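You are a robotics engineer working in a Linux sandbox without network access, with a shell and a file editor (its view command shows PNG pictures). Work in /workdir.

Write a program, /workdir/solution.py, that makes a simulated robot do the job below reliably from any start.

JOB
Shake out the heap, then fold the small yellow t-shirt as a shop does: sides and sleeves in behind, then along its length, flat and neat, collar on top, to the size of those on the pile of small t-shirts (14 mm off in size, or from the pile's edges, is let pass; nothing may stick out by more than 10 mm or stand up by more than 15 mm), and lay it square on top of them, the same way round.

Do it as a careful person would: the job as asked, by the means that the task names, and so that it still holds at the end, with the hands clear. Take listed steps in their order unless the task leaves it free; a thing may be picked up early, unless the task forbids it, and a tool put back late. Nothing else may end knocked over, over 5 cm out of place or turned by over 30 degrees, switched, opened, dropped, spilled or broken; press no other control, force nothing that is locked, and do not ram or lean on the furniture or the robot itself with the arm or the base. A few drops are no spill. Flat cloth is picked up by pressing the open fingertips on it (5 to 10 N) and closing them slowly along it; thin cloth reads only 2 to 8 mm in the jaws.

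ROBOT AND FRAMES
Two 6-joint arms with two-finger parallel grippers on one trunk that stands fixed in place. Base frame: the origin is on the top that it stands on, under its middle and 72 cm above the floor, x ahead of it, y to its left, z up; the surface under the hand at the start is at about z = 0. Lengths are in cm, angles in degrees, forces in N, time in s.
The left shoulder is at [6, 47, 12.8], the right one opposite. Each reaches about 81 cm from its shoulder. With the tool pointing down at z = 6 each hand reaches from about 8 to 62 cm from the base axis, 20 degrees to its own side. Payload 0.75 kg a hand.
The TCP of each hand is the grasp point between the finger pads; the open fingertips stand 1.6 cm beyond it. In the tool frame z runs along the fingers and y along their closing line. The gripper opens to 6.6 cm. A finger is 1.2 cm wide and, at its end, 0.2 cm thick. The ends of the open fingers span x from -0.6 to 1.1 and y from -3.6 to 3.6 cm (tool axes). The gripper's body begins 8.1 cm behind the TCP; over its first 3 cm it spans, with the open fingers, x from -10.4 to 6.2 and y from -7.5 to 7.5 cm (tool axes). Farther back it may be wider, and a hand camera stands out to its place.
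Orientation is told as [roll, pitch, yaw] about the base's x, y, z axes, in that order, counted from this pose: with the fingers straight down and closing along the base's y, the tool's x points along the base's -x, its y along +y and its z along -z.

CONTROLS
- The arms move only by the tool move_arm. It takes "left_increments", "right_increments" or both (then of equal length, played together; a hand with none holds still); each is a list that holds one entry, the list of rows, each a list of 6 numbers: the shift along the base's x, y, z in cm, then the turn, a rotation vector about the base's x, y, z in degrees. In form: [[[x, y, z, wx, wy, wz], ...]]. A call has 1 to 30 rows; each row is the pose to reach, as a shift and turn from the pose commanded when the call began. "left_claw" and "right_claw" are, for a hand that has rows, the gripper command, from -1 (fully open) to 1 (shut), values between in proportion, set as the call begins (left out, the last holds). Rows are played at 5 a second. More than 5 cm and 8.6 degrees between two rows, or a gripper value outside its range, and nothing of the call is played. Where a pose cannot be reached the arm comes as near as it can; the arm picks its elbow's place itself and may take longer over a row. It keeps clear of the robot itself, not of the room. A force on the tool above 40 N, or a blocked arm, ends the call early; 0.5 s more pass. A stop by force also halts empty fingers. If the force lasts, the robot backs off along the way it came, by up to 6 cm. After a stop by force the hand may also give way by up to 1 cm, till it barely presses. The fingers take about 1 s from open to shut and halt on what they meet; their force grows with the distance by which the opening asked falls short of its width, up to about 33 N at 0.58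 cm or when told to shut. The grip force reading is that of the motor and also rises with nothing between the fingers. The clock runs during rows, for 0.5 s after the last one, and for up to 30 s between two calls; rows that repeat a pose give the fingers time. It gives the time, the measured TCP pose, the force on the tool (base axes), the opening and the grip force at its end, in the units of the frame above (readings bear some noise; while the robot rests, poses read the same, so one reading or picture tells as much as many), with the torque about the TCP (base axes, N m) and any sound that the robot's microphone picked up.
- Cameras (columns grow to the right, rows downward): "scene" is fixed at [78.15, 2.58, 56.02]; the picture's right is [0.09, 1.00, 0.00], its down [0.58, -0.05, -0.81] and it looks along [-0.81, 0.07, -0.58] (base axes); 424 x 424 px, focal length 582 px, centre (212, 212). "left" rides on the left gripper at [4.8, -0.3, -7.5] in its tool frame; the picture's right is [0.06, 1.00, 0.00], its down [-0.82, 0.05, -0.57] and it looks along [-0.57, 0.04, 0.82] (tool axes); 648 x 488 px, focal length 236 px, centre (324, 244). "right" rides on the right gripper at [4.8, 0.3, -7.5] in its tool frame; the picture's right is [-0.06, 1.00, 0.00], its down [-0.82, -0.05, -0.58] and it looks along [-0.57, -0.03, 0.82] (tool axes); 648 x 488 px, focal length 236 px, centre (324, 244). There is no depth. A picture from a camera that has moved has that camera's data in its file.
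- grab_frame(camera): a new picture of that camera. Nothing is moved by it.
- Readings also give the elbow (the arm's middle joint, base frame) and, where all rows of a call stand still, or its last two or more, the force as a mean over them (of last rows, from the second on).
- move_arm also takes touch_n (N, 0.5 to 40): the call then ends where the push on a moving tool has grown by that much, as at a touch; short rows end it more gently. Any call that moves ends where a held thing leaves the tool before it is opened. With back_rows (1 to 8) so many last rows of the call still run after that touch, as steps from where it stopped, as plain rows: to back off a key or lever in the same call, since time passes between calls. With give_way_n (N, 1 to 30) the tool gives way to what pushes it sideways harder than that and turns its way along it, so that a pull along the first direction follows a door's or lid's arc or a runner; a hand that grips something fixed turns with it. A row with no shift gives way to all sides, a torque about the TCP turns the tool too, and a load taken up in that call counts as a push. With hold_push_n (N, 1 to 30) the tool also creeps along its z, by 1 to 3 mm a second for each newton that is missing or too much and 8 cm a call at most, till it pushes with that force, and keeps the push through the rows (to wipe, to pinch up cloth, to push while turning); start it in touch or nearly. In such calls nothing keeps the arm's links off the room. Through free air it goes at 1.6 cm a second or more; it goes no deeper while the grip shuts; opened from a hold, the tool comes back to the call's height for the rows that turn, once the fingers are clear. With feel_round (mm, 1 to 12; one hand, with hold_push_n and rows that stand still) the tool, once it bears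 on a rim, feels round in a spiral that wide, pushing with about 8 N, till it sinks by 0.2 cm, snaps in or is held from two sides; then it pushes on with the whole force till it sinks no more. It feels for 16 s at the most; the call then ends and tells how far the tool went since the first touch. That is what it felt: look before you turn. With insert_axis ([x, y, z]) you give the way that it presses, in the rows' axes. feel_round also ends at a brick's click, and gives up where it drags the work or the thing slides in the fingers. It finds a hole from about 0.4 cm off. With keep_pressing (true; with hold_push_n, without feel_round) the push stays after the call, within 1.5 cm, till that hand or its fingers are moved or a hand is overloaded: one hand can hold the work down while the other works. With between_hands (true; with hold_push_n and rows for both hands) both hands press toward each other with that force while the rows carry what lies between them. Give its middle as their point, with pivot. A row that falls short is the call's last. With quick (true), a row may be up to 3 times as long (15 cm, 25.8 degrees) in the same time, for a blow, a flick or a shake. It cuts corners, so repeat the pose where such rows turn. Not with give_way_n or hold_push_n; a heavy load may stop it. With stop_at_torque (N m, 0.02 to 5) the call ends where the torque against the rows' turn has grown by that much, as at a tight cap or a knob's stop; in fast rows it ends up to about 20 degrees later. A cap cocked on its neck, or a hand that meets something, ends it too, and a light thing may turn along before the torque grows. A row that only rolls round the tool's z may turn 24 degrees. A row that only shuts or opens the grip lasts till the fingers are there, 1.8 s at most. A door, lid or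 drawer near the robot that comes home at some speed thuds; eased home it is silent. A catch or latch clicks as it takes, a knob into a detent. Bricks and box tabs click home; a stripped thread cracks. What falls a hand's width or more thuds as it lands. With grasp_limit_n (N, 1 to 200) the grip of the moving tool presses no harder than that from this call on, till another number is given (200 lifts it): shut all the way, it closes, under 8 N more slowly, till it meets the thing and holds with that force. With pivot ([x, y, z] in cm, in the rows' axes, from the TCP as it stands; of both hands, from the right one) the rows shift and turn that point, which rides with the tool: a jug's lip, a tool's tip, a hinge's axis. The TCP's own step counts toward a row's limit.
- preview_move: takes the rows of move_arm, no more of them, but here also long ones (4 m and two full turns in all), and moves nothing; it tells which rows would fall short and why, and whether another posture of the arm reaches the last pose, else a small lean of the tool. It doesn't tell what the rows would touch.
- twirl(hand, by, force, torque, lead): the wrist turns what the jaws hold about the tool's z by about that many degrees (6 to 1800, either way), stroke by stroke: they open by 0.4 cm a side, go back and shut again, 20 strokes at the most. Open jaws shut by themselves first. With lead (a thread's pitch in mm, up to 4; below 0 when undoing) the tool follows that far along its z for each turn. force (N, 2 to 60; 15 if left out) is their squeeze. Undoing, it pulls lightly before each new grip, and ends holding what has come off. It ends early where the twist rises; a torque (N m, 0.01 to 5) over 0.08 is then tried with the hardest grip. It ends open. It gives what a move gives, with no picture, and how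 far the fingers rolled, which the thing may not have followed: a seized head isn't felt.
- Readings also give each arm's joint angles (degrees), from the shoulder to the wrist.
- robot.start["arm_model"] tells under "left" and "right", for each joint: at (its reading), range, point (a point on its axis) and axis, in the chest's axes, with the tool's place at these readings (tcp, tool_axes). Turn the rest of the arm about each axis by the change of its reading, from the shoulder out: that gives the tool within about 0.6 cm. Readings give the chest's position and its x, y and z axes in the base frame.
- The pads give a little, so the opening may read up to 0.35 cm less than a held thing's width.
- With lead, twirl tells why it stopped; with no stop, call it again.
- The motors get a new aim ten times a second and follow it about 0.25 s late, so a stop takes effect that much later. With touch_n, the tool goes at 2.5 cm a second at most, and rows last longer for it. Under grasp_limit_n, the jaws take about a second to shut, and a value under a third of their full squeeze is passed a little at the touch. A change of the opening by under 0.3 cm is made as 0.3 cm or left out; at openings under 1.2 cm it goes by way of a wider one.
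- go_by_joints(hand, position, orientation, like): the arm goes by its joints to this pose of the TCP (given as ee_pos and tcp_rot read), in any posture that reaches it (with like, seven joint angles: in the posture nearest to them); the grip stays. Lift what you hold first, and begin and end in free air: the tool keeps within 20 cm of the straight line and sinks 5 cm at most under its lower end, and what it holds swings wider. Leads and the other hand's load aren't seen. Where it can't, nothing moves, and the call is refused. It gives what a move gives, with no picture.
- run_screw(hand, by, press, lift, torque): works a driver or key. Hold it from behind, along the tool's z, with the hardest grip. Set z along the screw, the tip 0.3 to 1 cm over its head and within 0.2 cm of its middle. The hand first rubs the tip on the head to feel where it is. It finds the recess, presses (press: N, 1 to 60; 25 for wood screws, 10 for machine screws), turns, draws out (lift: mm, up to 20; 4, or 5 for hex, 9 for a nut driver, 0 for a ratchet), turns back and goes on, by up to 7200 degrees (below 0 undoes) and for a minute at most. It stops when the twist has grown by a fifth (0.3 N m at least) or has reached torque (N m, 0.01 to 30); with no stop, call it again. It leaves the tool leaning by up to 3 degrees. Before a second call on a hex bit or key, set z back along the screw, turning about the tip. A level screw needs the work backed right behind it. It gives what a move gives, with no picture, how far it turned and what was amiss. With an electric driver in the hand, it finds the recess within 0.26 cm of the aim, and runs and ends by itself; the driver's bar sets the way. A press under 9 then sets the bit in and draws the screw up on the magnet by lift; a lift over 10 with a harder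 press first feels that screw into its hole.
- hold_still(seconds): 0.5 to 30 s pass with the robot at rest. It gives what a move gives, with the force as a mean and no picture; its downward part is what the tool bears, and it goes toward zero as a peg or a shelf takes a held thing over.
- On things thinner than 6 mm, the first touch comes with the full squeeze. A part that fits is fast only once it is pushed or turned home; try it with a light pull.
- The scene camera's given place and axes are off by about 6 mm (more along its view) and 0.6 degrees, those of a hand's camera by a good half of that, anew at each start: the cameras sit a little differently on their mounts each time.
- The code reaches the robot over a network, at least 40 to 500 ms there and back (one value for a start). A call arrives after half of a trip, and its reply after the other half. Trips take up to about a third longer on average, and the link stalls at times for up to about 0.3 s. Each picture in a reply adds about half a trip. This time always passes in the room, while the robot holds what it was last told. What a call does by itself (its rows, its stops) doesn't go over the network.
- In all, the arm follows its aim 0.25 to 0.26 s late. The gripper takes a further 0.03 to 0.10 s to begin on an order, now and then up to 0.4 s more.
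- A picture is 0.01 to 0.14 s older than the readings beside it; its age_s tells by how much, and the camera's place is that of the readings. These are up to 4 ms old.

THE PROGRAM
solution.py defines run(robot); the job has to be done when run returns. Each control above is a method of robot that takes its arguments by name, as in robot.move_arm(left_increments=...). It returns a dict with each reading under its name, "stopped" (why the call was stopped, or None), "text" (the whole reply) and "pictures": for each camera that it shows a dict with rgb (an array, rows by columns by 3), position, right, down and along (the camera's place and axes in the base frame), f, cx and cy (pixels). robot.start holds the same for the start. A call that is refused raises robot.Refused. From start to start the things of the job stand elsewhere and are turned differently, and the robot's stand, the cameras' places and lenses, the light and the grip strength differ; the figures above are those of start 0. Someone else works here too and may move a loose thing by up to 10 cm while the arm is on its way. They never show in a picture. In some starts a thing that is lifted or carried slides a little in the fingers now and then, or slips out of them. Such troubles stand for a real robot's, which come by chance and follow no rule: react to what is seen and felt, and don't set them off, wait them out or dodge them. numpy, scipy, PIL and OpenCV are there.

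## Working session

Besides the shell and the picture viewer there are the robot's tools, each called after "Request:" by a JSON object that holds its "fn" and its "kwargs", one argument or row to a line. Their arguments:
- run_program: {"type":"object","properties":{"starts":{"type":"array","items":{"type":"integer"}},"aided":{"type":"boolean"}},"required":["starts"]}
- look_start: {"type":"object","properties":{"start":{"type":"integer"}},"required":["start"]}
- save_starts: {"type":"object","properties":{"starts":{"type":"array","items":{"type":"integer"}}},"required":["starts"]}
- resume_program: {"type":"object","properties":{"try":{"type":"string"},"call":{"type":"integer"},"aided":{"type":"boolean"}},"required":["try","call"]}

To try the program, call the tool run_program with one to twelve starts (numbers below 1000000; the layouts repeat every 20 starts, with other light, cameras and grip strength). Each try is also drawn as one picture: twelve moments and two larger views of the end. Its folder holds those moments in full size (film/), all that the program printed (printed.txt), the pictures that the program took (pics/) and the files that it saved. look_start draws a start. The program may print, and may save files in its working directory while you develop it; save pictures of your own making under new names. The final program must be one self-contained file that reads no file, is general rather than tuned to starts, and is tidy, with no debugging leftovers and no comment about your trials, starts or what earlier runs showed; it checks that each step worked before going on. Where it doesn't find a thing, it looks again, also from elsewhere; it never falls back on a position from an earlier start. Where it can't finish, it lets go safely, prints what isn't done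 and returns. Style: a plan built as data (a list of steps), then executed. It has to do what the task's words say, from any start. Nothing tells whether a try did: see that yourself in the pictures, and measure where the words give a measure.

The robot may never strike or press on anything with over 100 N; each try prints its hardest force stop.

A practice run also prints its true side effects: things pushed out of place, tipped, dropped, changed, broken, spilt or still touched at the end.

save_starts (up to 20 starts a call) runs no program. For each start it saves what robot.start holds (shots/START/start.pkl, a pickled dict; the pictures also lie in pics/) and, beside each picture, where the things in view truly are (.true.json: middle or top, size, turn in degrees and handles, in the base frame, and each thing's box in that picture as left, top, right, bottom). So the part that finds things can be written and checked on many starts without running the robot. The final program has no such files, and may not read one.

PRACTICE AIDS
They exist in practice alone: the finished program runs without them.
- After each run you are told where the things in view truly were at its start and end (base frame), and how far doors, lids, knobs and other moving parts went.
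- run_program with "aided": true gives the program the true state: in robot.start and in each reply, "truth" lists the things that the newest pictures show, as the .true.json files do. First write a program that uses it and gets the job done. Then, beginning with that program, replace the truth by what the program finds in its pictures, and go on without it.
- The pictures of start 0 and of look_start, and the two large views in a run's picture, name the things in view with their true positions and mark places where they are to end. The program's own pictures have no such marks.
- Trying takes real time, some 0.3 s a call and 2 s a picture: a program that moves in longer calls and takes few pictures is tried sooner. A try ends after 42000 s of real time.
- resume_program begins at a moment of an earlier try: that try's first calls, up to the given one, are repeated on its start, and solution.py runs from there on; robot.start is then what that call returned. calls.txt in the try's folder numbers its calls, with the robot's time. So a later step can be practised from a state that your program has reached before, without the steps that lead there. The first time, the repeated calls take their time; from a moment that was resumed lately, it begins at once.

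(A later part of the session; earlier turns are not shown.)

Request:
{"fn": "run_program", "kwargs": {
  "starts": [162,163,164,165,166,167,168,169,174,177,180,181],
  "aided": true
}}

```text
start 162: the program ran to its end; ended at 1049 s after 556 calls; force stops 0; side effects: none; picture: runs/019_start162/film.png
truly, at the start (base frame, cm): small yellow t-shirt middle [35.2, 7.4, 2.1], its own corners (two of the hem, then the upper outer ends) [[25.3, 8.2, 0.2], [29.2, 4.8, 2.2], [33.6, -4.8, 0.3], [41.0, 15.5, 0.1]], the middle of its top edge [37.5, -1.5, 0.8], 26% lying open; folded white t-shirt middle [33.8, -41.1, 3.0], turned -75.0 degrees; folded pink t-shirt middle [34.1, -41.3, 1.0], turned -77.0 degrees; glass cloth middle [74.2, 21.5, 16.1], its own corners [[80.5, 31.3, 5.9], [66.7, 13.7, 5.7], [67.9, 12.6, 6.0], [82.0, 29.5, 6.0]], 13% lying open; lowest towel arm middle [76.5, 24.4, 26.0], turned to 42.0 degrees (shut 0.0, open 122.0)
truly, at the end (base frame, cm): small yellow t-shirt middle [31.8, -41.6, 5.5], its own corners (two of the hem, then the upper outer ends) [[37.3, -36.9, 4.3], [37.7, -44.6, 4.5], [36.1, -38.8, 5.1], [32.6, -38.6, 5.4]], the middle of its top edge [40.9, -39.4, 4.2], 31% lying open; folded white t-shirt middle [32.6, -40.9, 3.0], turned -77.0 degrees; top towel arm middle [71.7, 31.3, 35.0], turned to 12.0 degrees (shut 0.0, open 122.0)
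truly, parts that move: lowest towel arm turns from 0 (shut) to 122 (open) degrees: 42 at the start, 42 to 42 on the way, 42 at the end; top towel arm turns from 0 (shut) to 122 (open) degrees: 12 at the start, 12 to 12 on the way, 12 at the end; second towel arm turns from 0 (shut) to 122 (open) degrees: 77 at the start, 77 to 77 on the way, 77 at the end
Could not pat the shirt flat and neat: the folded shirt is 19 mm off in size
Could not pat the shirt flat and neat: the folded shirt is 16 mm off in size
Could not shake the shirt out and lay it face up: the way is blocked
The shirt lies folded on the pile.

start 163: the program ran to its end; ended at 289 s after 160 calls; force stops 0; side effects: none; picture: runs/019_start163/film.png
truly, at the start (base frame, cm): small yellow t-shirt middle [35.6, 7.0, 2.1], its own corners (two of the hem, then the upper outer ends) [[40.4, -1.7, 0.2], [41.1, 3.5, 2.2], [46.6, 12.5, 0.3], [25.6, 7.3, 0.1]], the middle of its top edge [41.7, 13.8, 0.8], 27% lying open; folded white t-shirt middle [28.0, -32.2, 3.0], turned -97.0 degrees; folded pink t-shirt middle [28.3, -32.5, 1.0], turned -99.0 degrees
truly, at the end (base frame, cm): small yellow t-shirt middle [27.8, -32.2, 5.5], its own corners (two of the hem, then the upper outer ends) [[34.1, -29.8, 4.5], [32.2, -36.3, 4.3], [30.5, -33.7, 4.5], [33.3, -33.3, 4.2]], the middle of its top edge [36.9, -34.6, 4.2], 30% lying open; folded white t-shirt middle [28.5, -32.7, 3.0], turned -103.0 degrees; folded pink t-shirt middle [29.0, -32.7, 1.0], turned -105.0 degrees
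truly, parts that move: lowest towel arm turns from 0 (shut) to 122 (open) degrees: 42 at the start, 42 to 42 on the way, 42 at the end; top towel arm turns from 0 (shut) to 122 (open) degrees: 12 at the start, 12 to 12 on the way, 12 at the end
The shirt lies folded on the pile.

start 164: the program ran to its end; ended at 260 s after 160 calls; force stops 0; side effects: nieta tee is still touched; picture: runs/019_start164/film.png
truly, at the start (base frame, cm): small yellow t-shirt middle [40.7, 2.1, 2.1], its own corners (two of the hem, then the upper outer ends) [[49.9, -1.6, 0.2], [47.2, 2.8, 2.2], [45.9, 13.3, 0.3], [32.8, -3.9, 0.1]], the middle of its top edge [41.2, 11.3, 0.8], 26% lying open; folded white t-shirt middle [27.2, -47.7, 3.0], turned -84.0 degrees
truly, at the end (base frame, cm): small yellow t-shirt middle [25.0, -47.5, 5.6], its own corners (two of the hem, then the upper outer ends) [[29.8, -41.9, 4.6], [31.8, -47.8, 4.3], [28.6, -47.1, 4.9], [29.1, -43.2, 4.7]], the middle of its top edge [34.4, -47.0, 4.5], 28% lying open
The shirt lies folded on the pile.

start 165: the program ran to its end; ended at 252 s after 148 calls; force stops 0; side effects: none; picture: runs/019_start165/film.png
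truly, at the start (base frame, cm): small yellow t-shirt middle [35.2, 7.4, 2.1], its own corners (two of the hem, then the upper outer ends) [[25.3, 8.2, 0.2], [29.2, 4.8, 2.2], [33.6, -4.8, 0.3], [41.0, 15.5, 0.1]], the middle of its top edge [37.4, -1.5, 0.8], 26% lying open; folded white t-shirt middle [28.9, -29.0, 3.0], turned -58.0 degrees; folded pink t-shirt middle [29.3, -29.1, 1.0], turned -59.0 degrees; glass cloth middle [74.2, 21.5, 16.1], its own corners [[80.5, 31.3, 5.9], [66.7, 13.7, 5.7], [67.9, 12.6, 6.0], [82.0, 29.5, 6.0]], 13% lying open
truly, at the end (base frame, cm): small yellow t-shirt middle [27.1, -29.8, 5.4], its own corners (two of the hem, then the upper outer ends) [[30.5, -23.1, 4.7], [33.9, -28.2, 4.7], [29.2, -27.1, 4.6], [29.2, -25.6, 4.6]], the middle of its top edge [35.1, -25.3, 4.2], 29% lying open; folded white t-shirt middle [27.7, -29.5, 3.0], turned -56.0 degrees; folded pink t-shirt middle [27.8, -29.2, 1.0], turned -56.0 degrees
truly, parts that move: lowest towel arm turns from 0 (shut) to 122 (open) degrees: 42 at the start, 42 to 42 on the way, 42 at the end; top towel arm turns from 0 (shut) to 122 (open) degrees: 12 at the start, 12 to 12 on the way, 12 at the end
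The shirt lies folded on the pile.

start 166: the program ran to its end; ended at 669 s after 343 calls; force stops 0; side effects: none; picture: runs/019_start166/film.png
truly, at the start (base frame, cm): small yellow t-shirt middle [35.8, 7.2, 2.1], its own corners (two of the hem, then the upper outer ends) [[45.7, 6.8, 0.2], [41.7, 10.0, 2.2], [36.9, 19.5, 0.3], [30.3, -1.1, 0.1]], the middle of its top edge [33.2, 16.0, 0.8], 26% lying open; folded white t-shirt middle [30.0, -31.6, 3.0], turned -59.0 degrees; folded pink t-shirt middle [30.4, -31.6, 1.0], turned -60.0 degrees; glass cloth middle [74.2, 21.5, 16.1], its own corners [[80.5, 31.3, 5.9], [66.7, 13.7, 5.7], [67.9, 12.6, 6.0], [82.0, 29.5, 6.0]], 13% lying open
truly, at the end (base frame, cm): small yellow t-shirt middle [28.6, -31.8, 5.5], its own corners (two of the hem, then the upper outer ends) [[33.5, -26.3, 4.9], [34.1, -32.0, 4.2], [31.1, -31.0, 4.1], [30.9, -28.2, 5.2]], the middle of its top edge [37.1, -26.9, 4.1], 29% lying open; folded white t-shirt middle [29.2, -31.6, 3.0], turned -58.0 degrees; folded pink t-shirt middle [29.4, -31.1, 1.0], turned -58.0 degrees
truly, parts that move: lowest towel arm turns from 0 (shut) to 122 (open) degrees: 42 at the start, 42 to 42 on the way, 42 at the end; top towel arm turns from 0 (shut) to 122 (open) degrees: 12 at the start, 12 to 12 on the way, 12 at the end
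Could not pat the shirt flat and neat: the folded shirt is 15 mm off in size
The shirt lies folded on the pile.

start 167: the program ran to its end; ended at 780 s after 453 calls; force stops 6, the hardest at 49 N; side effects: none; picture: runs/019_start167/film.png
truly, at the start (base frame, cm): small yellow t-shirt middle [35.6, 7.0, 2.1], its own corners (two of the hem, then the upper outer ends) [[40.2, -1.8, 0.2], [41.0, 3.4, 2.2], [46.7, 12.2, 0.3], [25.6, 7.5, 0.1]], the middle of its top edge [41.8, 13.7, 0.8], 27% lying open; folded white t-shirt middle [25.7, -41.2, 3.0], turned -72.0 degrees; folded pink t-shirt middle [26.1, -41.4, 1.0], turned -74.0 degrees; glass cloth middle [74.2, 21.5, 16.1], its own corners [[80.5, 31.3, 5.9], [66.7, 13.7, 5.7], [67.9, 12.6, 6.0], [82.0, 29.5, 6.0]], 13% lying open; lowest towel arm middle [76.5, 24.4, 26.0], turned to 42.0 degrees (shut 0.0, open 122.0)
truly, at the end (base frame, cm): small yellow t-shirt middle [30.3, 4.1, 0.8], its own corners (two of the hem, then the upper outer ends) [[14.2, 1.0, 0.2], [14.2, -5.3, 0.6], [36.9, 6.5, 0.1], [35.8, 8.6, 2.0]], the middle of its top edge [45.5, 7.3, 0.2], 53% lying open; folded white t-shirt middle [25.4, -40.4, 3.0], turned -77.0 degrees; top towel arm middle [71.7, 31.3, 35.0], turned to 12.0 degrees (shut 0.0, open 122.0); folded pink t-shirt middle [27.2, -39.7, 1.0], turned -77.0 degrees
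truly, parts that move: lowest towel arm turns from 0 (shut) to 122 (open) degrees: 42 at the start, 42 to 42 on the way, 42 at the end; top towel arm turns from 0 (shut) to 122 (open) degrees: 12 at the start, 12 to 12 on the way, 12 at the end; second towel arm turns from 0 (shut) to 122 (open) degrees: 77 at the start, 77 to 77 on the way, 77 at the end
passed its limit at 49 N (the readings are from after the stop) (hand on the robot's body); the commanded pose is now the measured one
Could not slide the pile to where both hands reach it: a hand did not get to its place
Could not slide the pile to where both hands reach it: stopped in row 7 (right hand): the force on the tool passed its limit at 49 N (the readings are from after the stop) (hand on the robot's body); the commanded pose is now the measured one
Could not slide the pile to where both hands reach it: a hand did not get to its place
Could not slide the pile to where both hands reach it: a hand did not get to its place
Could not slide the pile to where both hands reach it: stopped in row 7 (right hand): the force on the tool passed its limit at 49 N (the readings are from after the stop) (hand on the robot's body); the commanded pose is now the measured one
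Could not slide the pile to where both hands reach it: a hand did not get to its place
Could not slide the pile to where both hands reach it: stopped in row 7 (right hand): the force on the tool passed its limit at 49 N (the readings are from after the stop) (hand on the robot's body); the commanded pose is now the measured one
Could not slide the pile to where both hands reach it: a hand did not get to its place
Could not slide the pile to where both hands reach it: a hand did not get to its place
Could not slide the pile to where both hands reach it: a hand did not get to its place
Could not slide the pile to where both hands reach it: a hand did not get to its place
Could not slide the pile to where both hands reach it: stopped in row 7 (right hand): the force on the tool passed its limit at 49 N (the readings are from after the stop) (hand on the robot's body); the commanded pose is now the measured one
Could not slide the pile to where both hands reach it: a hand did not get to its place
Could not slide the pile to where both hands reach it: stopped in row 7 (right hand): the force on the tool passed its limit at 49 N (the readings are from after the stop) (hand on the robot's body); the commanded pose is now the measured one
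Could not slide the pile to where both hands reach it: a hand did not get to its place
Could not slide the pile to where both hands reach it: a hand did not get to its place
Not done: slide the pile to where both hands reach it; fold the shirt along its length onto the pile; pat the shirt flat and neat; slide the pile back to its place; look the finished pile over

start 168: the program ran to its end; ended at 615 s after 362 calls; force stops 0; side effects: none; picture: runs/019_start168/film.png
truly, at the start (base frame, cm): small yellow t-shirt middle [35.2, 7.3, 2.1], its own corners (two of the hem, then the upper outer ends) [[26.0, 3.6, 0.2], [31.0, 2.3, 2.2], [39.2, -4.4, 0.3], [36.8, 17.1, 0.1]], the middle of its top edge [41.2, 0.3, 0.8], 27% lying open; top towel arm middle [71.7, 31.3, 35.0], turned to 12.0 degrees (shut 0.0, open 122.0); folded white t-shirt middle [30.1, -40.9, 3.0], turned -78.0 degrees; lowest towel arm middle [76.5, 24.4, 26.0], turned to 42.0 degrees (shut 0.0, open 122.0); glass cloth middle [74.2, 21.5, 16.1], its own corners [[80.5, 31.3, 5.9], [66.7, 13.7, 5.7], [67.9, 12.6, 6.0], [82.0, 29.5, 6.0]], 13% lying open; folded pink t-shirt middle [30.5, -41.1, 1.0], turned -79.0 degrees
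truly, at the end (base frame, cm): small yellow t-shirt middle [29.1, -41.0, 5.5], its own corners (two of the hem, then the upper outer ends) [[32.9, -34.3, 4.6], [35.2, -42.4, 5.0], [34.3, -41.3, 5.2], [31.2, -32.1, 3.6]], the middle of its top edge [38.5, -40.6, 4.2], 30% lying open; folded white t-shirt middle [29.6, -40.7, 3.0], turned -77.0 degrees
truly, parts that move: top towel arm turns from 0 (shut) to 122 (open) degrees: 12 at the start, 12 to 12 on the way, 12 at the end; lowest towel arm turns from 0 (shut) to 122 (open) degrees: 42 at the start, 42 to 42 on the way, 42 at the end; second towel arm turns from 0 (shut) to 122 (open) degrees: 77 at the start, 77 to 77 on the way, 77 at the end
Could not fold the other side and its sleeve in behind: the cloth is not in the fingers
Could not fold the other side and its sleeve in behind: the cloth is not in the fingers
Could not pat the shirt flat and neat: the folded shirt stands up by 17 mm
Could not fold the other side and its sleeve in behind: the cloth is not in the fingers
Not done: the folded shirt stands up by 19 mm

start 169: the program ran to its end; ended at 344 s after 191 calls; force stops 0; side effects: none; picture: runs/019_start169/film.png
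truly, at the start (base frame, cm): small yellow t-shirt middle [35.2, 7.3, 2.1], its own corners (two of the hem, then the upper outer ends) [[25.3, 6.5, 0.2], [29.7, 3.8, 2.2], [35.7, -4.9, 0.3], [39.5, 16.3, 0.1]], the middle of its top edge [38.9, -1.0, 0.8], 27% lying open; folded white t-shirt middle [31.1, -24.8, 3.0], turned -127.0 degrees; folded pink t-shirt middle [31.2, -25.2, 1.0], turned -128.0 degrees; top towel arm middle [71.7, 31.3, 35.0], turned to 12.0 degrees (shut 0.0, open 122.0)
truly, at the end (base frame, cm): small yellow t-shirt middle [30.2, -22.4, 5.4], its own corners (two of the hem, then the upper outer ends) [[36.3, -22.7, 4.9], [30.2, -28.5, 5.0], [35.6, -22.3, 4.8], [34.7, -26.4, 5.5]], the middle of its top edge [37.2, -28.6, 4.4], 29% lying open; folded white t-shirt middle [30.5, -23.2, 3.0], turned -123.0 degrees; folded pink t-shirt middle [30.6, -23.5, 1.0], turned -124.0 degrees
truly, parts that move: top towel arm turns from 0 (shut) to 122 (open) degrees: 12 at the start, 12 to 12 on the way, 12 at the end; lowest towel arm turns from 0 (shut) to 122 (open) degrees: 42 at the start, 42 to 42 on the way, 42 at the end
Could not slide the pile back to its place: a hand did not get to its place
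Could not slide the pile back to its place: a hand did not get to its place
Could not slide the pile back to its place: a hand did not get to its place
Could not slide the pile back to its place: a hand did not get to its place
Could not slide the pile back to its place: a hand did not get to its place
Could not slide the pile back to its place: a hand did not get to its place
Could not slide the pile back to its place: a hand did not get to its place
The shirt lies folded on the pile.

start 174: the program ran to its end; ended at 618 s after 361 calls; force stops 0; side effects: none; picture: runs/019_start174/film.png
truly, at the start (base frame, cm): small yellow t-shirt middle [35.6, 7.1, 2.1], its own corners (two of the hem, then the upper outer ends) [[42.0, -0.6, 0.2], [41.7, 4.6, 2.2], [45.5, 14.4, 0.3], [25.8, 5.5, 0.1]], the middle of its top edge [40.4, 14.8, 0.8], 27% lying open; glass cloth middle [74.2, 21.5, 16.1], its own corners [[80.5, 31.3, 5.9], [66.7, 13.7, 5.7], [67.9, 12.6, 6.0], [82.0, 29.5, 6.0]], 13% lying open; folded white t-shirt middle [36.5, -41.6, 3.0], turned -73.0 degrees; folded pink t-shirt middle [36.8, -41.8, 1.0], turned -74.0 degrees
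truly, at the end (base frame, cm): small yellow t-shirt middle [36.3, -41.4, 5.5], its own corners (two of the hem, then the upper outer ends) [[38.7, -35.8, 4.9], [42.8, -40.4, 4.5], [39.4, -38.0, 5.2], [40.2, -39.6, 5.8]], the middle of its top edge [44.6, -37.2, 4.2], 29% lying open
truly, parts that move: lowest towel arm turns from 0 (shut) to 122 (open) degrees: 42 at the start, 42 to 42 on the way, 42 at the end; top towel arm turns from 0 (shut) to 122 (open) degrees: 12 at the start, 12 to 12 on the way, 12 at the end
Could not pat the shirt flat and neat: the folded shirt stands up by 16 mm
Could not shake the shirt out and lay it face up: stopped in row 1 (left hand): the held thing left the tool; the commanded pose is now the measured one
Not done: the folded shirt stands up by 16 mm

start 177: the program ran to its end; ended at 240 s after 148 calls; force stops 0; side effects: none; picture: runs/019_start177/film.png
truly, at the start (base frame, cm): small yellow t-shirt middle [35.3, 7.5, 2.1], its own corners (two of the hem, then the upper outer ends) [[27.9, 14.2, 0.2], [29.0, 9.1, 2.2], [26.7, -1.2, 0.3], [44.8, 10.5, 0.1]], the middle of its top edge [31.8, -0.9, 0.8], 27% lying open; folded white t-shirt middle [35.3, -25.9, 3.0], turned -122.0 degrees; folded pink t-shirt middle [35.4, -26.3, 1.0], turned -123.0 degrees; glass cloth middle [74.2, 21.5, 16.1], its own corners [[80.5, 31.3, 5.9], [66.7, 13.7, 5.7], [67.9, 12.6, 6.0], [82.0, 29.5, 6.0]], 13% lying open; lowest towel arm middle [76.5, 24.4, 26.0], turned to 42.0 degrees (shut 0.0, open 122.0)
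truly, at the end (base frame, cm): small yellow t-shirt middle [34.3, -25.0, 5.3], its own corners (two of the hem, then the upper outer ends) [[41.3, -25.8, 4.4], [36.7, -33.5, 4.4], [35.8, -27.0, 5.2], [39.2, -27.4, 4.2]], the middle of its top edge [41.3, -31.0, 4.4], 31% lying open; folded white t-shirt middle [34.8, -25.7, 3.0], turned -123.0 degrees; folded pink t-shirt middle [34.8, -25.6, 1.0], turned -123.0 degrees
truly, parts that move: lowest towel arm turns from 0 (shut) to 122 (open) degrees: 42 at the start, 42 to 42 on the way, 42 at the end; second towel arm turns from 0 (shut) to 122 (open) degrees: 77 at the start, 77 to 77 on the way, 77 at the end; top towel arm turns from 0 (shut) to 122 (open) degrees: 12 at the start, 12 to 12 on the way, 12 at the end
The shirt lies folded on the pile.

start 180: the program ran to its end; ended at 295 s after 164 calls; force stops 0; side effects: none; picture: runs/019_start180/film.png
truly, at the start (base frame, cm): small yellow t-shirt middle [35.6, 7.1, 2.1], its own corners (two of the hem, then the upper outer ends) [[42.1, -0.5, 0.2], [41.7, 4.7, 2.2], [45.3, 14.6, 0.3], [25.8, 5.3, 0.1]], the middle of its top edge [40.3, 14.9, 0.8], 26% lying open; folded white t-shirt middle [29.0, -26.8, 3.0], turned -112.0 degrees; folded pink t-shirt middle [29.2, -27.2, 1.0], turned -113.0 degrees; top towel arm middle [71.7, 31.3, 35.0], turned to 12.0 degrees (shut 0.0, open 122.0); glass cloth middle [74.2, 21.5, 16.1], its own corners [[80.5, 31.3, 5.9], [66.7, 13.7, 5.7], [67.9, 12.6, 6.0], [82.0, 29.5, 6.0]], 13% lying open; lowest towel arm middle [76.5, 24.4, 26.0], turned to 42.0 degrees (shut 0.0, open 122.0)
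truly, at the end (base frame, cm): small yellow t-shirt middle [27.8, -26.9, 5.4], its own corners (two of the hem, then the upper outer ends) [[35.0, -25.0, 4.2], [31.5, -31.2, 5.1], [33.3, -27.6, 4.2], [31.8, -25.9, 4.6]], the middle of its top edge [35.3, -30.9, 4.3], 30% lying open; folded white t-shirt middle [27.9, -27.2, 3.0], turned -114.0 degrees; folded pink t-shirt middle [28.7, -26.8, 1.0], turned -113.0 degrees
truly, parts that move: top towel arm turns from 0 (shut) to 122 (open) degrees: 12 at the start, 12 to 12 on the way, 12 at the end; lowest towel arm turns from 0 (shut) to 122 (open) degrees: 42 at the start, 42 to 42 on the way, 42 at the end
The shirt lies folded on the pile.

start 181: the program ran to its end; ended at 555 s after 315 calls; force stops 0; side effects: none; picture: runs/019_start181/film.png
truly, at the start (base frame, cm): small yellow t-shirt middle [35.6, 7.6, 2.1], its own corners (two of the hem, then the upper outer ends) [[36.0, 17.5, 0.2], [32.7, 13.5, 2.2], [23.3, 8.7, 0.3], [43.9, 2.1, 0.1]], the middle of its top edge [26.8, 5.0, 0.8], 26% lying open; top towel arm middle [71.7, 31.3, 35.0], turned to 12.0 degrees (shut 0.0, open 122.0); glass cloth middle [74.2, 21.5, 16.1], its own corners [[80.5, 31.3, 5.9], [66.7, 13.7, 5.7], [67.9, 12.6, 6.0], [82.0, 29.5, 6.0]], 13% lying open; folded white t-shirt middle [27.6, -42.1, 3.0], turned -107.0 degrees; folded pink t-shirt middle [27.8, -42.4, 1.0], turned -108.0 degrees
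truly, at the end (base frame, cm): small yellow t-shirt middle [27.0, -42.1, 5.4], its own corners (two of the hem, then the upper outer ends) [[33.9, -41.8, 4.2], [32.0, -47.0, 4.5], [30.1, -42.5, 5.3], [29.3, -42.1, 5.4]], the middle of its top edge [36.6, -43.2, 4.2], 31% lying open; folded white t-shirt middle [27.7, -42.8, 3.0], turned -105.0 degrees
truly, parts that move: top towel arm turns from 0 (shut) to 122 (open) degrees: 12 at the start, 12 to 12 on the way, 12 at the end; lowest towel arm turns from 0 (shut) to 122 (open) degrees: 42 at the start, 42 to 42 on the way, 42 at the end
Could not pat the shirt flat and neat: the folded shirt is 15 mm off in size
The shirt lies folded on the pile.
```

```bash
cd /workdir; for d in runs/019_start*; do echo "== ${d#runs/}"; grep '>> box\|>> push\|>> pile\|>> setback' $d/trace.txt | cut -c6-135 | sed 's/\], \[/ | /; s/[][,]//g' | uniq | head -24; done | cut -c1-105
```

```text
== 019_start162
pile  33.2 -41.1 14 (33.8 -41.1 15) (34.1 -41.3 13)
push right  36.9 -40.2 14 arc 0.0 3.75 0.0
pile  37.2 -40.4 13 (37.7 -40.4 13) (37.4 -40.6 13)
push right  30.  -17.8 23 arc 1.0 23.75 10.0
pile  30.7 -17.8 22 (31.2 -17.8 23) (30.7 -18.0 22)
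box -0.5 -0.2 0.3 0.2 | -1.2 -0.6 0.1 -0.9 1.9 1.2 0.7 1.3 6.8 7.3 1 top 7.2 'is 19 mm off in size'
box -0.5 -0.0 0.3 0.2 | -1.2 -0.6 0.1 -0.9 1.9 1.2 0.7 1.2 6.7 7.2 1 top 7.1 'is 19 mm off in size'
setback pat the s the folded shirt is 19 mm off in size
pile  30.7 -17.8 22 (31.2 -17.8 22) (30.7 -18.0 22)
push right  36.7 -40.7 7 arc 3.0 23.75 -15.0
pile  39.  -40.3 17 (39.5 -40.2 18) (39.1 -40.2 19)
push right  32.9 -41.9 12 arc 2.0 6.25 -5.0
pile  32.1 -41.9 13 (32.7 -41.8 13) (32.8 -41.6 13)
push right  35.8 -41.  13 arc 0.0 3.75 0.0
pile  36.2 -41.2 10 (36.8 -41.1 11) (36.4 -41.0 11)
push right  30.  -18.3 20 arc 1.0 23.75 10.0
pile  30.5 -17.7 19 (31.0 -17.7 20) (30.5 -18.0 20)
box 1.1 0.4 0.4 0.9 | -0.2 -0.7 -0.0 -0.3 1.5 1.1 1.5 1.7 6.7 7.7 4 top 7.5 'is 15 mm off in size' 'stick
box 0.3 0.1 0.4 1.2 | -0.4 -0.6 0.1 -0.1 1.6 1.2 1.  1.4 6.7 7.4 3 top 7.4 'is 16 mm off in size'
setback pat the s the folded shirt is 16 mm off in size
pile  30.5 -17.7 20 (31.0 -17.7 20) (30.5 -18.0 20)
push right  24.8 -20.3 30 arc 2.0 6.25 10.0
pile  23.8 -20.6 27 (24.3 -20.7 28) (24.6 -20.7 28)
push right  32.3 -41.4 17 arc 3.0 22.5 -10.0
== 019_start163
pile  28.4 -32.2 -8 (28.0 -32.2 -7) (28.3 -32.5 -9)
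push right  27.3 -18.6 17 arc 1.0 13.75 25.0
pile  28.1 -18.  19 (27.7 -18.0 19) (28.0 -18.1 18)
box 1.3 -0.1 0.2 0.7 | 0.0 -0.5 -0.1 -0.2 1.2 1.3 0.9 1.3 6.5 7.3 4 top 7.3 
pile  28.2 -17.9 19 (27.6 -18.0 19) (28.0 -18.1 18)
push right  29.3 -32.7 -11 arc 3.0 15.0 -30.0
pile  28.9 -32.8 -14 (28.5 -32.7 -13) (29.0 -32.7 -15)
box 1.1 0.0 0.2 0.9 | -0.1 -0.6 -0.1 -0.3 1.1 1.1 0.7 1.3 6.6 7.3 6 top 7.3 
== 019_start164
pile  28.1 -47.3 7 (27.2 -47.7 6) (27.5 -47.9 5)
push right  22.4 -20.4 17 arc 1.0 27.5 10.0
pile  23.6 -20.  18 (22.9 -20.3 17) (23.3 -20.5 16)
push right  29.5 -18.1 18 arc 0.0 6.25 0.0
pile  29.4 -17.4 22 (28.8 -17.8 21) (28.9 -18.1 20)
box 0.2 -0.0 0.1 0.8 | -0.3 -0.7 -0.2 -0.0 0.9 0.8 0.6 1.4 6.6 7.4 3 top 7.6 
pile  29.4 -17.4 22 (28.8 -17.8 21) (28.9 -18.1 20)
push right  36.8 -46.4 7 arc 3.0 30.0 -15.0
pile  36.6 -45.7 6 (35.8 -46.0 4) (36.1 -45.7 4)
push right  28. -47. 11 arc 2.0 8.75 5.0
pile  26.8 -47.5 12 (26.0 -47.8 10) (26.4 -47.4 11)
box 0.2 -0.1 0.2 0.6 | -0.5 -0.6 -0.1 -0.2 1.1 0.6 0.6 1.3 6.5 7.3 2 top 7.6 
== 019_start165
pile  29.2 -28.8 32 (28.9 -29.0 32) (29.3 -29.1 31)
push right  24.6 -19.9 22 arc 1.0 10.0 -10.0
pile  25.1 -19.2 23 (24.8 -19.4 22) (25.1 -19.5 22)
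push right  29.7 -17.3 23 arc 0.0 5.0 0.0
pile  29.6 -16.8 26 (29.3 -17.0 26) (29.5 -17.2 25)
box -0.3 0.6 0.1 0.7 | -0.8 -0.3 -0.2 0.0 1.1 0.8 1.  1.1 6.4 7.1 2 top 7.2 
pile  29.6 -16.8 26 (29.4 -17.0 26) (29.5 -17.2 25)
push right  34.4 -25.6 31 arc 3.0 10.0 5.0
pile  34.2 -25.4 30 (34.0 -25.5 29) (34.0 -25.2 29)
push right  28.9 -28.7 35 arc 2.0 6.25 5.0
pile  28.  -29.3 35 (27.7 -29.5 34) (27.8 -29.2 34)
box -0.5 0.7 0.2 0.6 | -0.9 -0.2 -0.1 -0.2 1.1 0.9 0.9 0.9 6.4 6.9 1 top 7.2 
== 019_start166
pile  30.3 -31.  32 (30.0 -31.6 31) (30.4 -31.6 30)
push right  24.6 -19.9 22 arc 1.0 12.5 -10.0
pile  25.4 -19.4 22 (25.0 -19.9 21) (25.4 -20.0 21)
push right  28.9 -17.9 22 arc 0.0 3.75 0.0
pile  28.7 -17.5 26 (28.4 -18.1 25) (28.5 -18.2 24)
box 1.0 -1.0 -0.3 0.6 | -0.1 -1.4 -0.6 -0.0 1.5 1.4 0.9 1.5 6.5 7.5 1 top 7.6 'is 15 mm off in size'
box 0.9 -1.1 -0.3 0.8 | -0.1 -1.4 -0.6 0.1 1.5 1.4 0.8 1.4 6.5 7.4 1 top 7.5 'is 15 mm off in size'
setback pat the s the folded shirt is 15 mm off in size
pile  28.7 -17.5 25 (28.3 -18.1 25) (28.5 -18.3 24)
pile  28.6 -17.5 26 (28.3 -18.1 25) (28.5 -18.3 24)
push right  34.5 -28.5 31 arc 3.0 12.5 5.0
pile  35.3 -27.9 33 (34.9 -28.5 32) (34.9 -28.3 33)
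push right  30.  -31.2 33 arc 2.0 6.25 0.0
pile  29.1 -31.8 33 (28.8 -32.4 32) (28.9 -32.1 32)
push right  35.4 -27.7 33 arc 0.0 7.5 0.0
pile  35.6 -27.6 34 (35.3 -28.2 33) (35.0 -28.3 33)
push right  30.2 -17.7 24 arc 1.0 11.25 -10.0
pile  30.3 -17.4 23 (30.0 -18.1 23) (29.8 -18.3 23)
box -0.3 -0.1 0.0 0.9 | -0.6 -0.6 -0.4 0.3 1.2 0.9 0.4 1.4 6.4 7.4 -1 top 7.5 
pile  30.3 -17.5 24 (30.0 -18.1 23) (29.8 -18.3 23)
push right  35.7 -27.3 34 arc 3.0 11.25 10.0
pile  35.5 -27.  33 (35.0 -27.6 31) (34.7 -27.6 32)
push right  30.2 -30.4 33 arc 2.0 6.25 0.0
pile  29.6 -31.1 34 (29.2 -31.6 32) (29.4 -31.1 32)
== 019_start167
pile  25.5 -40.3 18 (25.7 -41.2 18) (26.1 -41.4 16)
push right  22.6 -19.3 -2 arc 1.0 21.25 -20.0
pile  23.3 -19.  -1 (23.5 -19.9 -2) (23.7 -20.1 -2)
push right  30.6 -17.8 19 arc 0.0 7.5 20.0
pile  30.6 -17.  20 (30.8 -17.9 19) (31.0 -18.2 19)
box 0.5 1.0 0.5 1.1 | 0.1 0.1 -0.0 0.3 1.6 1.1 0.6 0.7 6.1 6.7 -3 top 7.1 'is 16 mm off in size'
box 0.5 1.1 0.4 1.1 | 0.0 0.2 -0.0 0.2 1.6 1.1 0.9 0.8 6.1 6.8 -1 top 7.1 'is 16 mm off in size'
setback pat the s the folded shirt is 16 mm off in size
pile  30.6 -17.  20 (30.8 -17.9 19) (31.0 -18.2 19)
push right  37.4 -35.8 20 arc 3.0 20.0 0.0
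pile  37.7 -34.8 19 (37.9 -35.7 18) (38.0 -35.4 19)
push right  24.9 -39.8 24 arc 2.0 13.75 5.0
pile  24.7 -39.7 24 (25.0 -40.6 24) (26.5 -39.6 22)
pile  24.6 -39.7 24 (25.0 -40.6 24) (26.5 -39.6 22)
push right  22.5 -21.3 -11 arc 1.0 18.75 -35.0
setback slide the a hand did not get to its place
pile  23.1 -30.7 7 (23.3 -31.6 7) (25.1 -32.5 8)
push right  32.8 -28.6 17 arc 0.0 10.0 10.0
setback slide the a hand did not get to its place
pile  23.1 -30.7 7 (23.3 -31.6 7) (25.1 -32.5 8)
push right  32.8 -28.6 17 arc 0.0 10.0 10.0
setback slide the stopped in row 7 (right hand): the force on the tool passed its limit at 49 N (the read
pile  23.  -30.7 8 (23.3 -31.6 7) (25.1 -32.5 8)
push right  32.9 -28.9 13 arc 0.0 10.0 5.0
== 019_start168
pile  30.6 -40.7 12 (30.1 -40.9 12) (30.5 -41.1 11)
setback fold the  the cloth is not in the fingers
pile  30.7 -40.7 12 (30.1 -40.9 12) (30.5 -41.1 11)
push right  25.  -18.9 17 arc 1.0 22.5 5.0
pile  26.1 -18.2 18 (25.5 -18.5 19) (25.9 -18.6 17)
push right  22.5 -19.2 13 arc 2.0 3.75 -5.0
pile  21.9 -19.4 14 (21.3 -19.7 14) (21.6 -19.9 13)
push right  32.8 -16.7 14 arc 0.0 11.25 0.0
pile  32.7 -16.  19 (32.2 -16.3 19) (32.1 -16.6 18)
box 0.3 1.4 0.3 0.5 | -0.3 0.3 -0.0 -0.3 1.7 1.4 1.1 1.9 6.6 7.9 1 top 7.8 'is 17 mm off in size' 'sticks
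box 0.1 1.0 0.3 0.5 | -0.3 0.2 0.0 -0.3 1.2 1.  0.8 1.7 6.4 7.7 2 top 7.6 'stands up by 17 mm'
setback pat the s the folded shirt stands up by 17 mm
pile  32.7 -16.  19 (32.1 -16.3 19) (32.1 -16.6 18)
push right  39.4 -38.8 14 arc 3.0 23.75 -5.0
pile  41.  -38.5 23 (40.6 -38.7 24) (40.5 -38.5 24)
push right  31.4 -41.2 8 arc 2.0 10.0 -15.0
pile  30.3 -40.2 12 (29.8 -40.4 13) (30.3 -40.3 14)
setback fold the  the cloth is not in the fingers
pile  30.3 -40.2 12 (29.8 -40.4 13) (30.3 -40.3 14)
push right  24.9 -19.7 17 arc 1.0 21.25 5.0
pile  25.6 -19.4 17 (25.1 -19.6 17) (25.7 -19.6 17)
push right  29.2 -18.1 22 arc 0.0 3.75 5.0
pile  29.  -17.6 24 (28.4 -17.8 24) (28.6 -18.0 23)
box 1.1 -0.3 0.2 0.7 | 0.0 -0.5 -0.2 -0.1 0.9 1.1 1.  1.5 6.7 7.5 1 top 7.5 
== 019_start169
pile  31.3 -25.1 -37 (31.1 -24.8 -37) (31.2 -25.2 -38)
push right  28.5 -29.2 -32 arc 3.0 5.0 5.0
pile  27.7 -29.2 -37 (27.6 -29.1 -36) (27.9 -29.2 -36)
push right  30.4 -16.2 13 arc 1.0 13.75 50.0
pile  30.3 -15.7 11 (30.1 -15.6 11) (30.5 -15.6 11)
box 1.1 -0.2 0.4 0.8 | -0.1 -0.5 -0.0 -0.4 1.1 1.1 0.9 1.2 6.3 7.2 5 top 7.4 
pile  30.3 -15.7 11 (30.1 -15.6 11) (30.5 -15.6 11)
push right  27.9 -30.2 -29 arc 3.0 15.0 -40.0
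pile  26.8 -29.8 -30 (26.6 -29.8 -31) (26.9 -29.7 -30)
push right  30.3 -24.7 -40 arc 1.0 6.25 -10.0
setback slide the a hand did not get to its place
pile  27.  -29.4 -26 (26.6 -29.8 -31) (26.9 -29.7 -30)
push right  30.2 -24.1 -36 arc 1.0 6.25 -10.0
setback slide the a hand did not get to its place
pile  27.1 -29.3 -26 (26.6 -29.8 -31) (26.9 -29.7 -30)
push right  30.3 -23.9 -36 arc 1.0 6.25 -10.0
setback slide the a hand did not get to its place
pile  27.  -29.3 -27 (26.6 -29.8 -31) (26.9 -29.7 -30)
push right  30.3 -24.  -37 arc 1.0 6.25 -10.0
setback slide the a hand did not get to its place
pile  21.8 -41.  -27 (26.6 -29.8 -31) (26.9 -29.7 -30)
push right  27.4 -45.9 -57 arc 0.0 7.5 -30.0
setback slide the a hand did not get to its place
pile  26.6 -30.8 -31 (26.6 -29.8 -31) (26.9 -29.7 -30)
== 019_start174
pile  36.7 -41.6 17 (36.5 -41.6 17) (36.8 -41.8 16)
push right  29.3 -17.7 17 arc 1.0 25.0 0.0
pile  30.7 -17.6 17 (30.5 -17.6 17) (30.7 -17.7 17)
box 0.3 0.8 0.0 0.3 | -0.6 0.1 -0.4 -0.3 1.1 0.8 1.  1.8 6.8 7.8 -1 top 7.4 'stands up by 18 mm'
box 0.3 0.8 0.0 0.4 | -0.5 0.1 -0.3 -0.1 1.1 0.8 0.9 1.6 6.6 7.6 -1 top 7.3 'stands up by 16 mm'
setback pat the s the folded shirt stands up by 16 mm
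pile  30.6 -17.5 16 (30.4 -17.5 17) (30.7 -17.6 17)
pile  30.6 -17.5 17 (30.4 -17.5 17) (30.7 -17.6 17)
push right  36.7 -41.7 12 arc 3.0 25.0 -5.0
pile  37.2 -41.4 9 (36.9 -41.3 9) (37.2 -41.0 9)
setback shake the stopped in row 1 (left hand): the held thing left the tool; the commanded pose is now t
pile  37.1 -41.3 9 (36.9 -41.3 9) (37.2 -41.0 9)
push right  30.2 -17.4 24 arc 1.0 25.0 15.0
pile  31.6 -16.9 23 (31.4 -17.0 23) (31.7 -16.8 23)
box 0.8 -0.0 0.5 0.8 | -0.3 -0.5 0.1 -0.6 1.3 0.8 0.8 1.5 6.9 7.5 5 top 7.4 
pile  31.6 -17.  24 (31.4 -17.3 22) (31.8 -16.9 23)
push right  25.2 -20.8 39 arc 2.0 7.5 15.0
pile  24.  -21.1 38 (24.1 -21.5 35) (24.2 -21.1 37)
push right  36.2 -41.4 23 arc 3.0 23.75 -15.0
pile  36.9 -40.9 32 (37.1 -41.1 29) (37.3 -40.7 31)
box 0.3 0.4 0.1 0.9 | -0.5 -0.5 -0.3 -0.1 1.1 0.9 1.  1.6 7.  7.6 2 top 7.4 'stands up by 16 mm'
== 019_start177
pile  35.4 -25.6 -31 (35.3 -25.9 -32) (35.4 -26.3 -33)
push right  31.4 -34.8 -16 arc 3.0 10.0 15.0
pile  31.1 -35.  -20 (31.0 -35.3 -20) (31.4 -35.0 -20)
push right  31.  -17.9 20 arc 1.0 17.5 40.0
pile  32.4 -17.1 19 (32.5 -17.5 19) (32.7 -17.4 19)
box 1.3 0.0 0.4 0.4 | 0.4 -0.3 0.1 -0.3 1.3 1.3 0.8 0.9 6.2 6.9 1 top 7.2 
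pile  32.4 -17.2 20 (32.5 -17.5 19) (32.7 -17.4 19)
push right  31.1 -32.8 -30 arc 3.0 16.25 -50.0
pile  30.2 -33.  -29 (30.1 -33.1 -31) (30.1 -33.0 -31)
push right  34.7 -25.5 -34 arc 1.0 8.75 -5.0
pile  34.7 -25.6 -32 (34.8 -25.7 -33) (34.8 -25.6 -33)
box 1.1 -0.1 0.4 0.9 | 0.4 -0.5 0.1 -0.1 1.3 1.1 0.7 0.8 6.3 6.8 0 top 7.2 
== 019_start180
pile  30.  -26.9 -21 (29.0 -26.8 -22) (29.2 -27.2 -23)
push right  30.7 -15.9 14 arc 1.0 11.25 35.0
pile  30.8 -15.4 14 (30.1 -15.5 13) (30.5 -15.6 12)
box 1.1 -0.2 0.1 0.6 | 0.4 -0.5 -0.3 -0.3 0.9 1.1 0.8 1.6 6.7 7.6 0 top 7.5 'stands up by 16 mm'
box 1.2 -0.2 0.1 0.7 | 0.2 -0.5 -0.3 -0.2 1.  1.2 1.  1.4 6.6 7.4 0 top 7.4 
pile  30.9 -15.4 14 (30.1 -15.5 13) (30.5 -15.6 12)
push right  30.2 -26.5 -21 arc 3.0 11.25 -35.0
pile  28.8 -27.3 -22 (27.9 -27.2 -24) (28.7 -26.8 -23)
box 0.9 -0.0 0.1 0.5 | 0.1 -0.5 -0.3 -0.1 0.9 0.9 0.9 1.5 6.6 7.5 -2 top 7.4 
== 019_start181
pile  28.  -41.9 -16 (27.6 -42.1 -17) (27.8 -42.4 -18)
push right  27.4 -18.5 19 arc 1.0 23.75 35.0
pile  29.1 -18.3 20 (29.0 -18.6 19) (29.3 -18.7 18)
box 1.1 0.3 0.4 0.6 | 0.1 0.0 0.0 -0.1 1.5 1.1 0.9 1.1 6.6 7.1 1 top 7.2 'is 15 mm off in size'
box 1.1 0.4 0.4 0.7 | 0.1 0.0 0.1 -0.1 1.5 1.1 0.8 1.  6.6 7.  1 top 7.1 'is 15 mm off in size'
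setback pat the s the folded shirt is 15 mm off in size
pile  29.1 -18.3 20 (29.0 -18.6 19) (29.3 -18.7 18)
push right  28.9 -41.6 -20 arc 3.0 23.75 -40.0
pile  29.4 -41.4 -23 (29.1 -41.5 -23) (29.7 -41.5 -23)
pile  29.4 -41.3 -22 (29.1 -41.5 -23) (29.7 -41.5 -23)
push right  30.4 -16.9 18 arc 1.0 25.0 40.0
pile  31.9 -16.5 18 (31.8 -16.8 17) (32.4 -16.7 17)
box 0.8 0.3 0.1 0.8 | 0.0 0.1 -0.1 -0.2 1.1 0.8 0.5 1.6 6.6 7.6 3 top 7.6 'stands up by 16 mm'
box 0.8 0.4 0.2 0.9 | 0.1 0.1 -0.1 -0.1 1.1 0.9 0.5 1.4 6.5 7.4 3 top 7.3 
pile  31.9 -16.5 19 (31.8 -16.8 17) (32.4 -16.7 17)
push right  31.8 -30.  -21 arc 3.0 13.75 -40.0
pile  31.7 -30.1 -23 (31.5 -30.1 -24) (32.2 -30.3 -26)
push right  27.8 -41.9 -13 arc 3.0 12.5 10.0
pile  27.9 -42.7 -13 (27.7 -42.8 -15) (28.5 -42.7 -16)
box 0.6 0.3 0.2 1.0 | -0.0 0.1 -0.1 0.0 1.2 1.  0.5 1.4 6.5 7.4 2 top 7.4 
```

```bash
cd /workdir && (cd dev; OMP_NUM_THREADS=1 timeout 500 python3 mk.py 019 >/dev/null 2>&1 &) ; grep -n 'did not get' runs/019_start167/trace.txt | head -2;  awk '/push right \[ 22.5 -21.3\]/{f=1} f{print; if(++n>22) exit}' runs/019_start167/trace.txt | cut -c1-330; echo; awk '/push right \[ 30.3 -24.7\]/{f=1} f{print; if(++n>12) exit}' runs/019_start169/trace.txt | cut -c1-330; echo; tail -5 runs/019_start164/trace.txt | cut -c1-330; cat dev/rec.py
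```

```text
1104:  >> setback slide the a hand did not get to its place
1125:  >> setback slide the a hand did not get to its place
  >> push right [ 22.5 -21.3] -11 arc [1.0, 18.75, -35.0]
#339 fetch_pile/slide_pile/go {'right_claw': -1.0, 'quick': True} t=552.1 real=3893
      right 8 [27.72, -51.67, 5.57] [7.8, -17.8, 109.3] F [0.9, -0.4, 3.2] gap 6.59 0.1
      shirt [[14.2, 1.0, 0.2], [14.2, -5.3, 0.6], [36.9, 6.5, 0.1], [35.8, 8.6, 2.0]] [45.5, 7.3, 0.2] 0.53 3.2
#340 fetch_pile/slide_pile/go {} t=554.7 real=3896
      right 16 [22.54, -41.9, 2.6] [2.0, -15.9, 96.1] F [7.1, -2.9, 0.4] gap 6.59 0.1
      shirt [[14.2, 1.0, 0.2], [14.2, -5.3, 0.6], [36.9, 6.5, 0.1], [35.8, 8.6, 2.0]] [45.5, 7.3, 0.2] 0.53 3.2
  >> setback slide the a hand did not get to its place
#341 fetch_pile/find_pile/park {'left_claw': -1.0, 'right_claw': -1.0, 'quick': True} t=556.6 real=3898
      left 6 [28.27, 28.9, 42.46] [2.2, -12.9, -92.3] F [-1.4, -0.3, -1.6] gap 6.59 0.1
      right 6 [28.13, -20.68, 40.61] [-3.2, -11.7, 84.4] F [-5.2, -7.7, -10.8] gap 6.59 0.0
      shirt [[14.2, 1.0, 0.2], [14.2, -5.3, 0.6], [36.9, 6.5, 0.1], [35.8, 8.6, 2.0]] [45.5, 7.3, 0.2] 0.53 3.2
#342 fetch_pile/find_pile/look_from/go {'right_claw': -1.0, 'quick': True} t=558.9 real=3900
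      right 8 [19.99, -18.07, 23.18] [-20.2, 39.6, -29.6] F [1.4, 0.6, 4.1] gap 6.59 0.1
      shirt [[14.2, 1.0, 0.2], [14.2, -5.3, 0.6], [36.9, 6.5, 0.1], [35.8, 8.6, 2.0]] [45.5, 7.3, 0.2] 0.53 3.2
#343 fetch_pile/find_pile/look_from/look {'camera': 'right'} t=None real=3901
  >> pile [ 23.1 -30.7] 7 [([23.3, -31.6], 7), ([25.1, -32.5], 8)]
#344 fetch_pile/slide_pile/park {'left_claw': -1.0, 'right_claw': -1.0, 'quick': True} t=561.4 real=3903
      left 8 [28.28, 28.89, 42.46] [2.2, -12.8, -92.3] F [-0.9, 0.9, -1.6] gap 6.59 0.2
      right 8 [27.74, -20.88, 41.12] [-3.4, -11.6, 84.2] F [0.9, 0.0, -3.7] gap 6.59 0.0
      shirt [[14.2, 1.0, 0.2], [14.2, -5.3, 0.6], [36.9, 6.5, 0.1], [35.8, 8.6, 2.0]] [45.5, 7.3, 0.2] 0.53 3.2
  >> push right [ 32.8 -28.6] 17 arc [0.0, 10.0, 10.0]
#345 fetch_pile/slide_pile/go {'right_claw': -1.0, 'quick': True} t=565.4 real=3908

  >> push right [ 30.3 -24.7] -40 arc [1.0, 6.25, -10.0]
#131 return_pile/slide_pile/go {'right_claw': -1.0, 'quick': True} t=229.3 real=1745
      right 7 [20.13, -38.74, 5.94] [1.8, -16.6, 53.9] F [-0.3, -1.1, 4.6] gap 6.58 0.1
      shirt [[32.4, -29.0, 4.9], [26.6, -35.1, 5.0], [31.7, -28.7, 4.8], [31.0, -32.8, 5.5]] [33.6, -34.8, 4.4] 0.29 7.4
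#132 return_pile/slide_pile/go {} t=230.4 real=1746
      right 10 [20.45, -38.62, 4.69] [1.9, -16.7, 54.0] F [0.1, 0.1, 6.2] gap 6.58 0.1
      shirt [[32.4, -29.0, 4.9], [26.6, -35.1, 5.0], [31.7, -28.7, 4.8], [31.0, -32.8, 5.5]] [33.6, -34.8, 4.4] 0.29 7.4
  >> setback slide the a hand did not get to its place
#133 return_pile/find_pile/park {'left_claw': -1.0, 'right_claw': -1.0, 'quick': True} t=232.4 real=1748
      left 6 [26.91, 29.02, 42.38] [-0.8, -14.6, -87.9] F [1.2, -1.9, 1.0] gap 6.58 0.1
      right 6 [27.12, -19.98, 41.02] [2.1, -16.3, 88.1] F [-6.1, -6.0, -11.0] gap 6.58 0.0
      shirt [[32.4, -29.0, 4.9], [26.6, -35.1, 5.0], [31.7, -28.7, 4.8], [31.0, -32.8, 5.5]] [33.6, -34.8, 4.4] 0.29 7.4
#134 return_pile/find_pile/look_from/go {'right_claw': -1.0, 'quick': True} t=234.7 real=1750

#160 report/measure_stack/park {'left_claw': -1.0, 'right_claw': -1.0, 'quick': True} t=260.2 real=2071
      left 5 [27.2, 29.13, 42.71] [0.9, -14.4, -90.2] F [0.8, -0.6, 0.7] gap 6.55 0.0
      right 5 [27.0, -21.34, 41.98] [2.8, -16.0, 91.8] F [-6.1, -5.6, -11.6] gap 6.55 0.1
      shirt [[29.8, -41.9, 4.6], [31.8, -47.8, 4.3], [28.6, -47.1, 4.9], [29.1, -43.2, 4.7]] [34.4, -47.0, 4.5] 0.28 7.6
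  >> box [[0.2, -0.1, 0.2, 0.6], [-0.5, -0.6, -0.1, -0.2]] [1.1 0.6 0.6 1.3] [6.5 7.3] 2 top 7.6 []
"""Development only: wraps the robot and records every call."""
import cv2, time, pickle, json, numpy as np, os, traceback
class Rec:
    def __init__(s,robot,limit=600):
        s.limit=limit
        s._r=robot; s.start=robot.start; s.Refused=robot.Refused; s.t0=time.time(); s.n=0; s.f=open('trace.txt','w'); s.p=open('log.pk','wb'); s.last=robot.start
        s.things={}; s._truth(robot.start); s.dump(dict(what='start',reply=robot.start))
    def dump(s,e):
        if (e.get('reply') or {}).get('pictures'):
            e=dict(e,reply=dict(e['reply'],pictures={c:dict(p,rgb=cv2.imencode('.jpg',p['rgb'][...,::-1],[cv2.IMWRITE_JPEG_QUALITY,96,cv2.IMWRITE_JPEG_SAMPLING_FACTOR,cv2.IMWRITE_JPEG_SAMPLING_FACTOR_444])[1]) for c,p in e['reply']['pictures'].items() if e['what']!='move_arm'}))
        pickle.dump(e,s.p); s.p.flush()
    def _truth(s,r):
        for t in r.get('truth') or []: s.things[t['name']]=t
    @property
    def shirt(s): return s.things.get('small yellow t-shirt')
    def say(s,*a): print('  >>',*a,file=s.f,flush=True); s.dump(dict(what='say',text=' '.join(map(str,a)),n=s.n))
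    def __getattr__(s,name):
        def call(**k):
            if time.time()-s.t0>60*(s.limit-12*('hold_push_n' in k)): raise TimeoutError
            r=getattr(s._r,name)(**k); s.n+=1; s._truth(r)
            if 'left_ee_pos' in r: s.last=r
            who='/'.join(f.name for f in traceback.extract_stack()[:-1] if f.name not in('<module>','run','play','move','main','call','<lambda>','_run_code','_run_module_as_main'))
            s.dump(dict(what=name,n=s.n,who=who,args=k,reply=r,last={a:b for a,b in s.last.items() if a!='pictures'}))
            o={a:b for a,b in k.items() if 'incr' not in a}
            print(f"#{s.n} {who} {o} t={r.get('t')} real={time.time()-s.t0:.0f}",file=s.f)
            if 'left_ee_pos' in r:
                for h in ('left','right'):
                    if h+'_increments' in k: print('     ',h,len(k[h+'_increments'][0]),r[h+'_ee_pos'],r[h+'_tcp_rot'],'F',r[h+'_ft_force'],'gap',r[h+'_finger_gap'],r[h+'_grasp_force'],file=s.f)
                extra=r['text'].split('chest axes')[1].split('\n')[1:]
                if extra or r['stopped']: print('      !!',r['stopped'],extra,file=s.f)
                t=s.shirt
                if t: print('      shirt',t['own_corners'],t['neck'],t['lies_open'],t['top_z'],file=s.f)
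            s.f.flush()
            return r
        return call
def start_number():
    import re
    m=re.search(r'start(\d+)',os.getcwd()); return int(m.group(1)) if m else 0
def load(run):
    out=[]
    with open(f'/workdir/runs/{run}/log.pk','rb') as f:
        while True:
            try: out.append(pickle.load(f))
            except EOFError: return out
            for p in ((out[-1].get('reply') or {}).get('pictures') or {}).values():
                if p['rgb'].ndim<3: p['rgb']=np.ascontiguousarray(cv2.imdecode(p['rgb'],1)[...,::-1])
```

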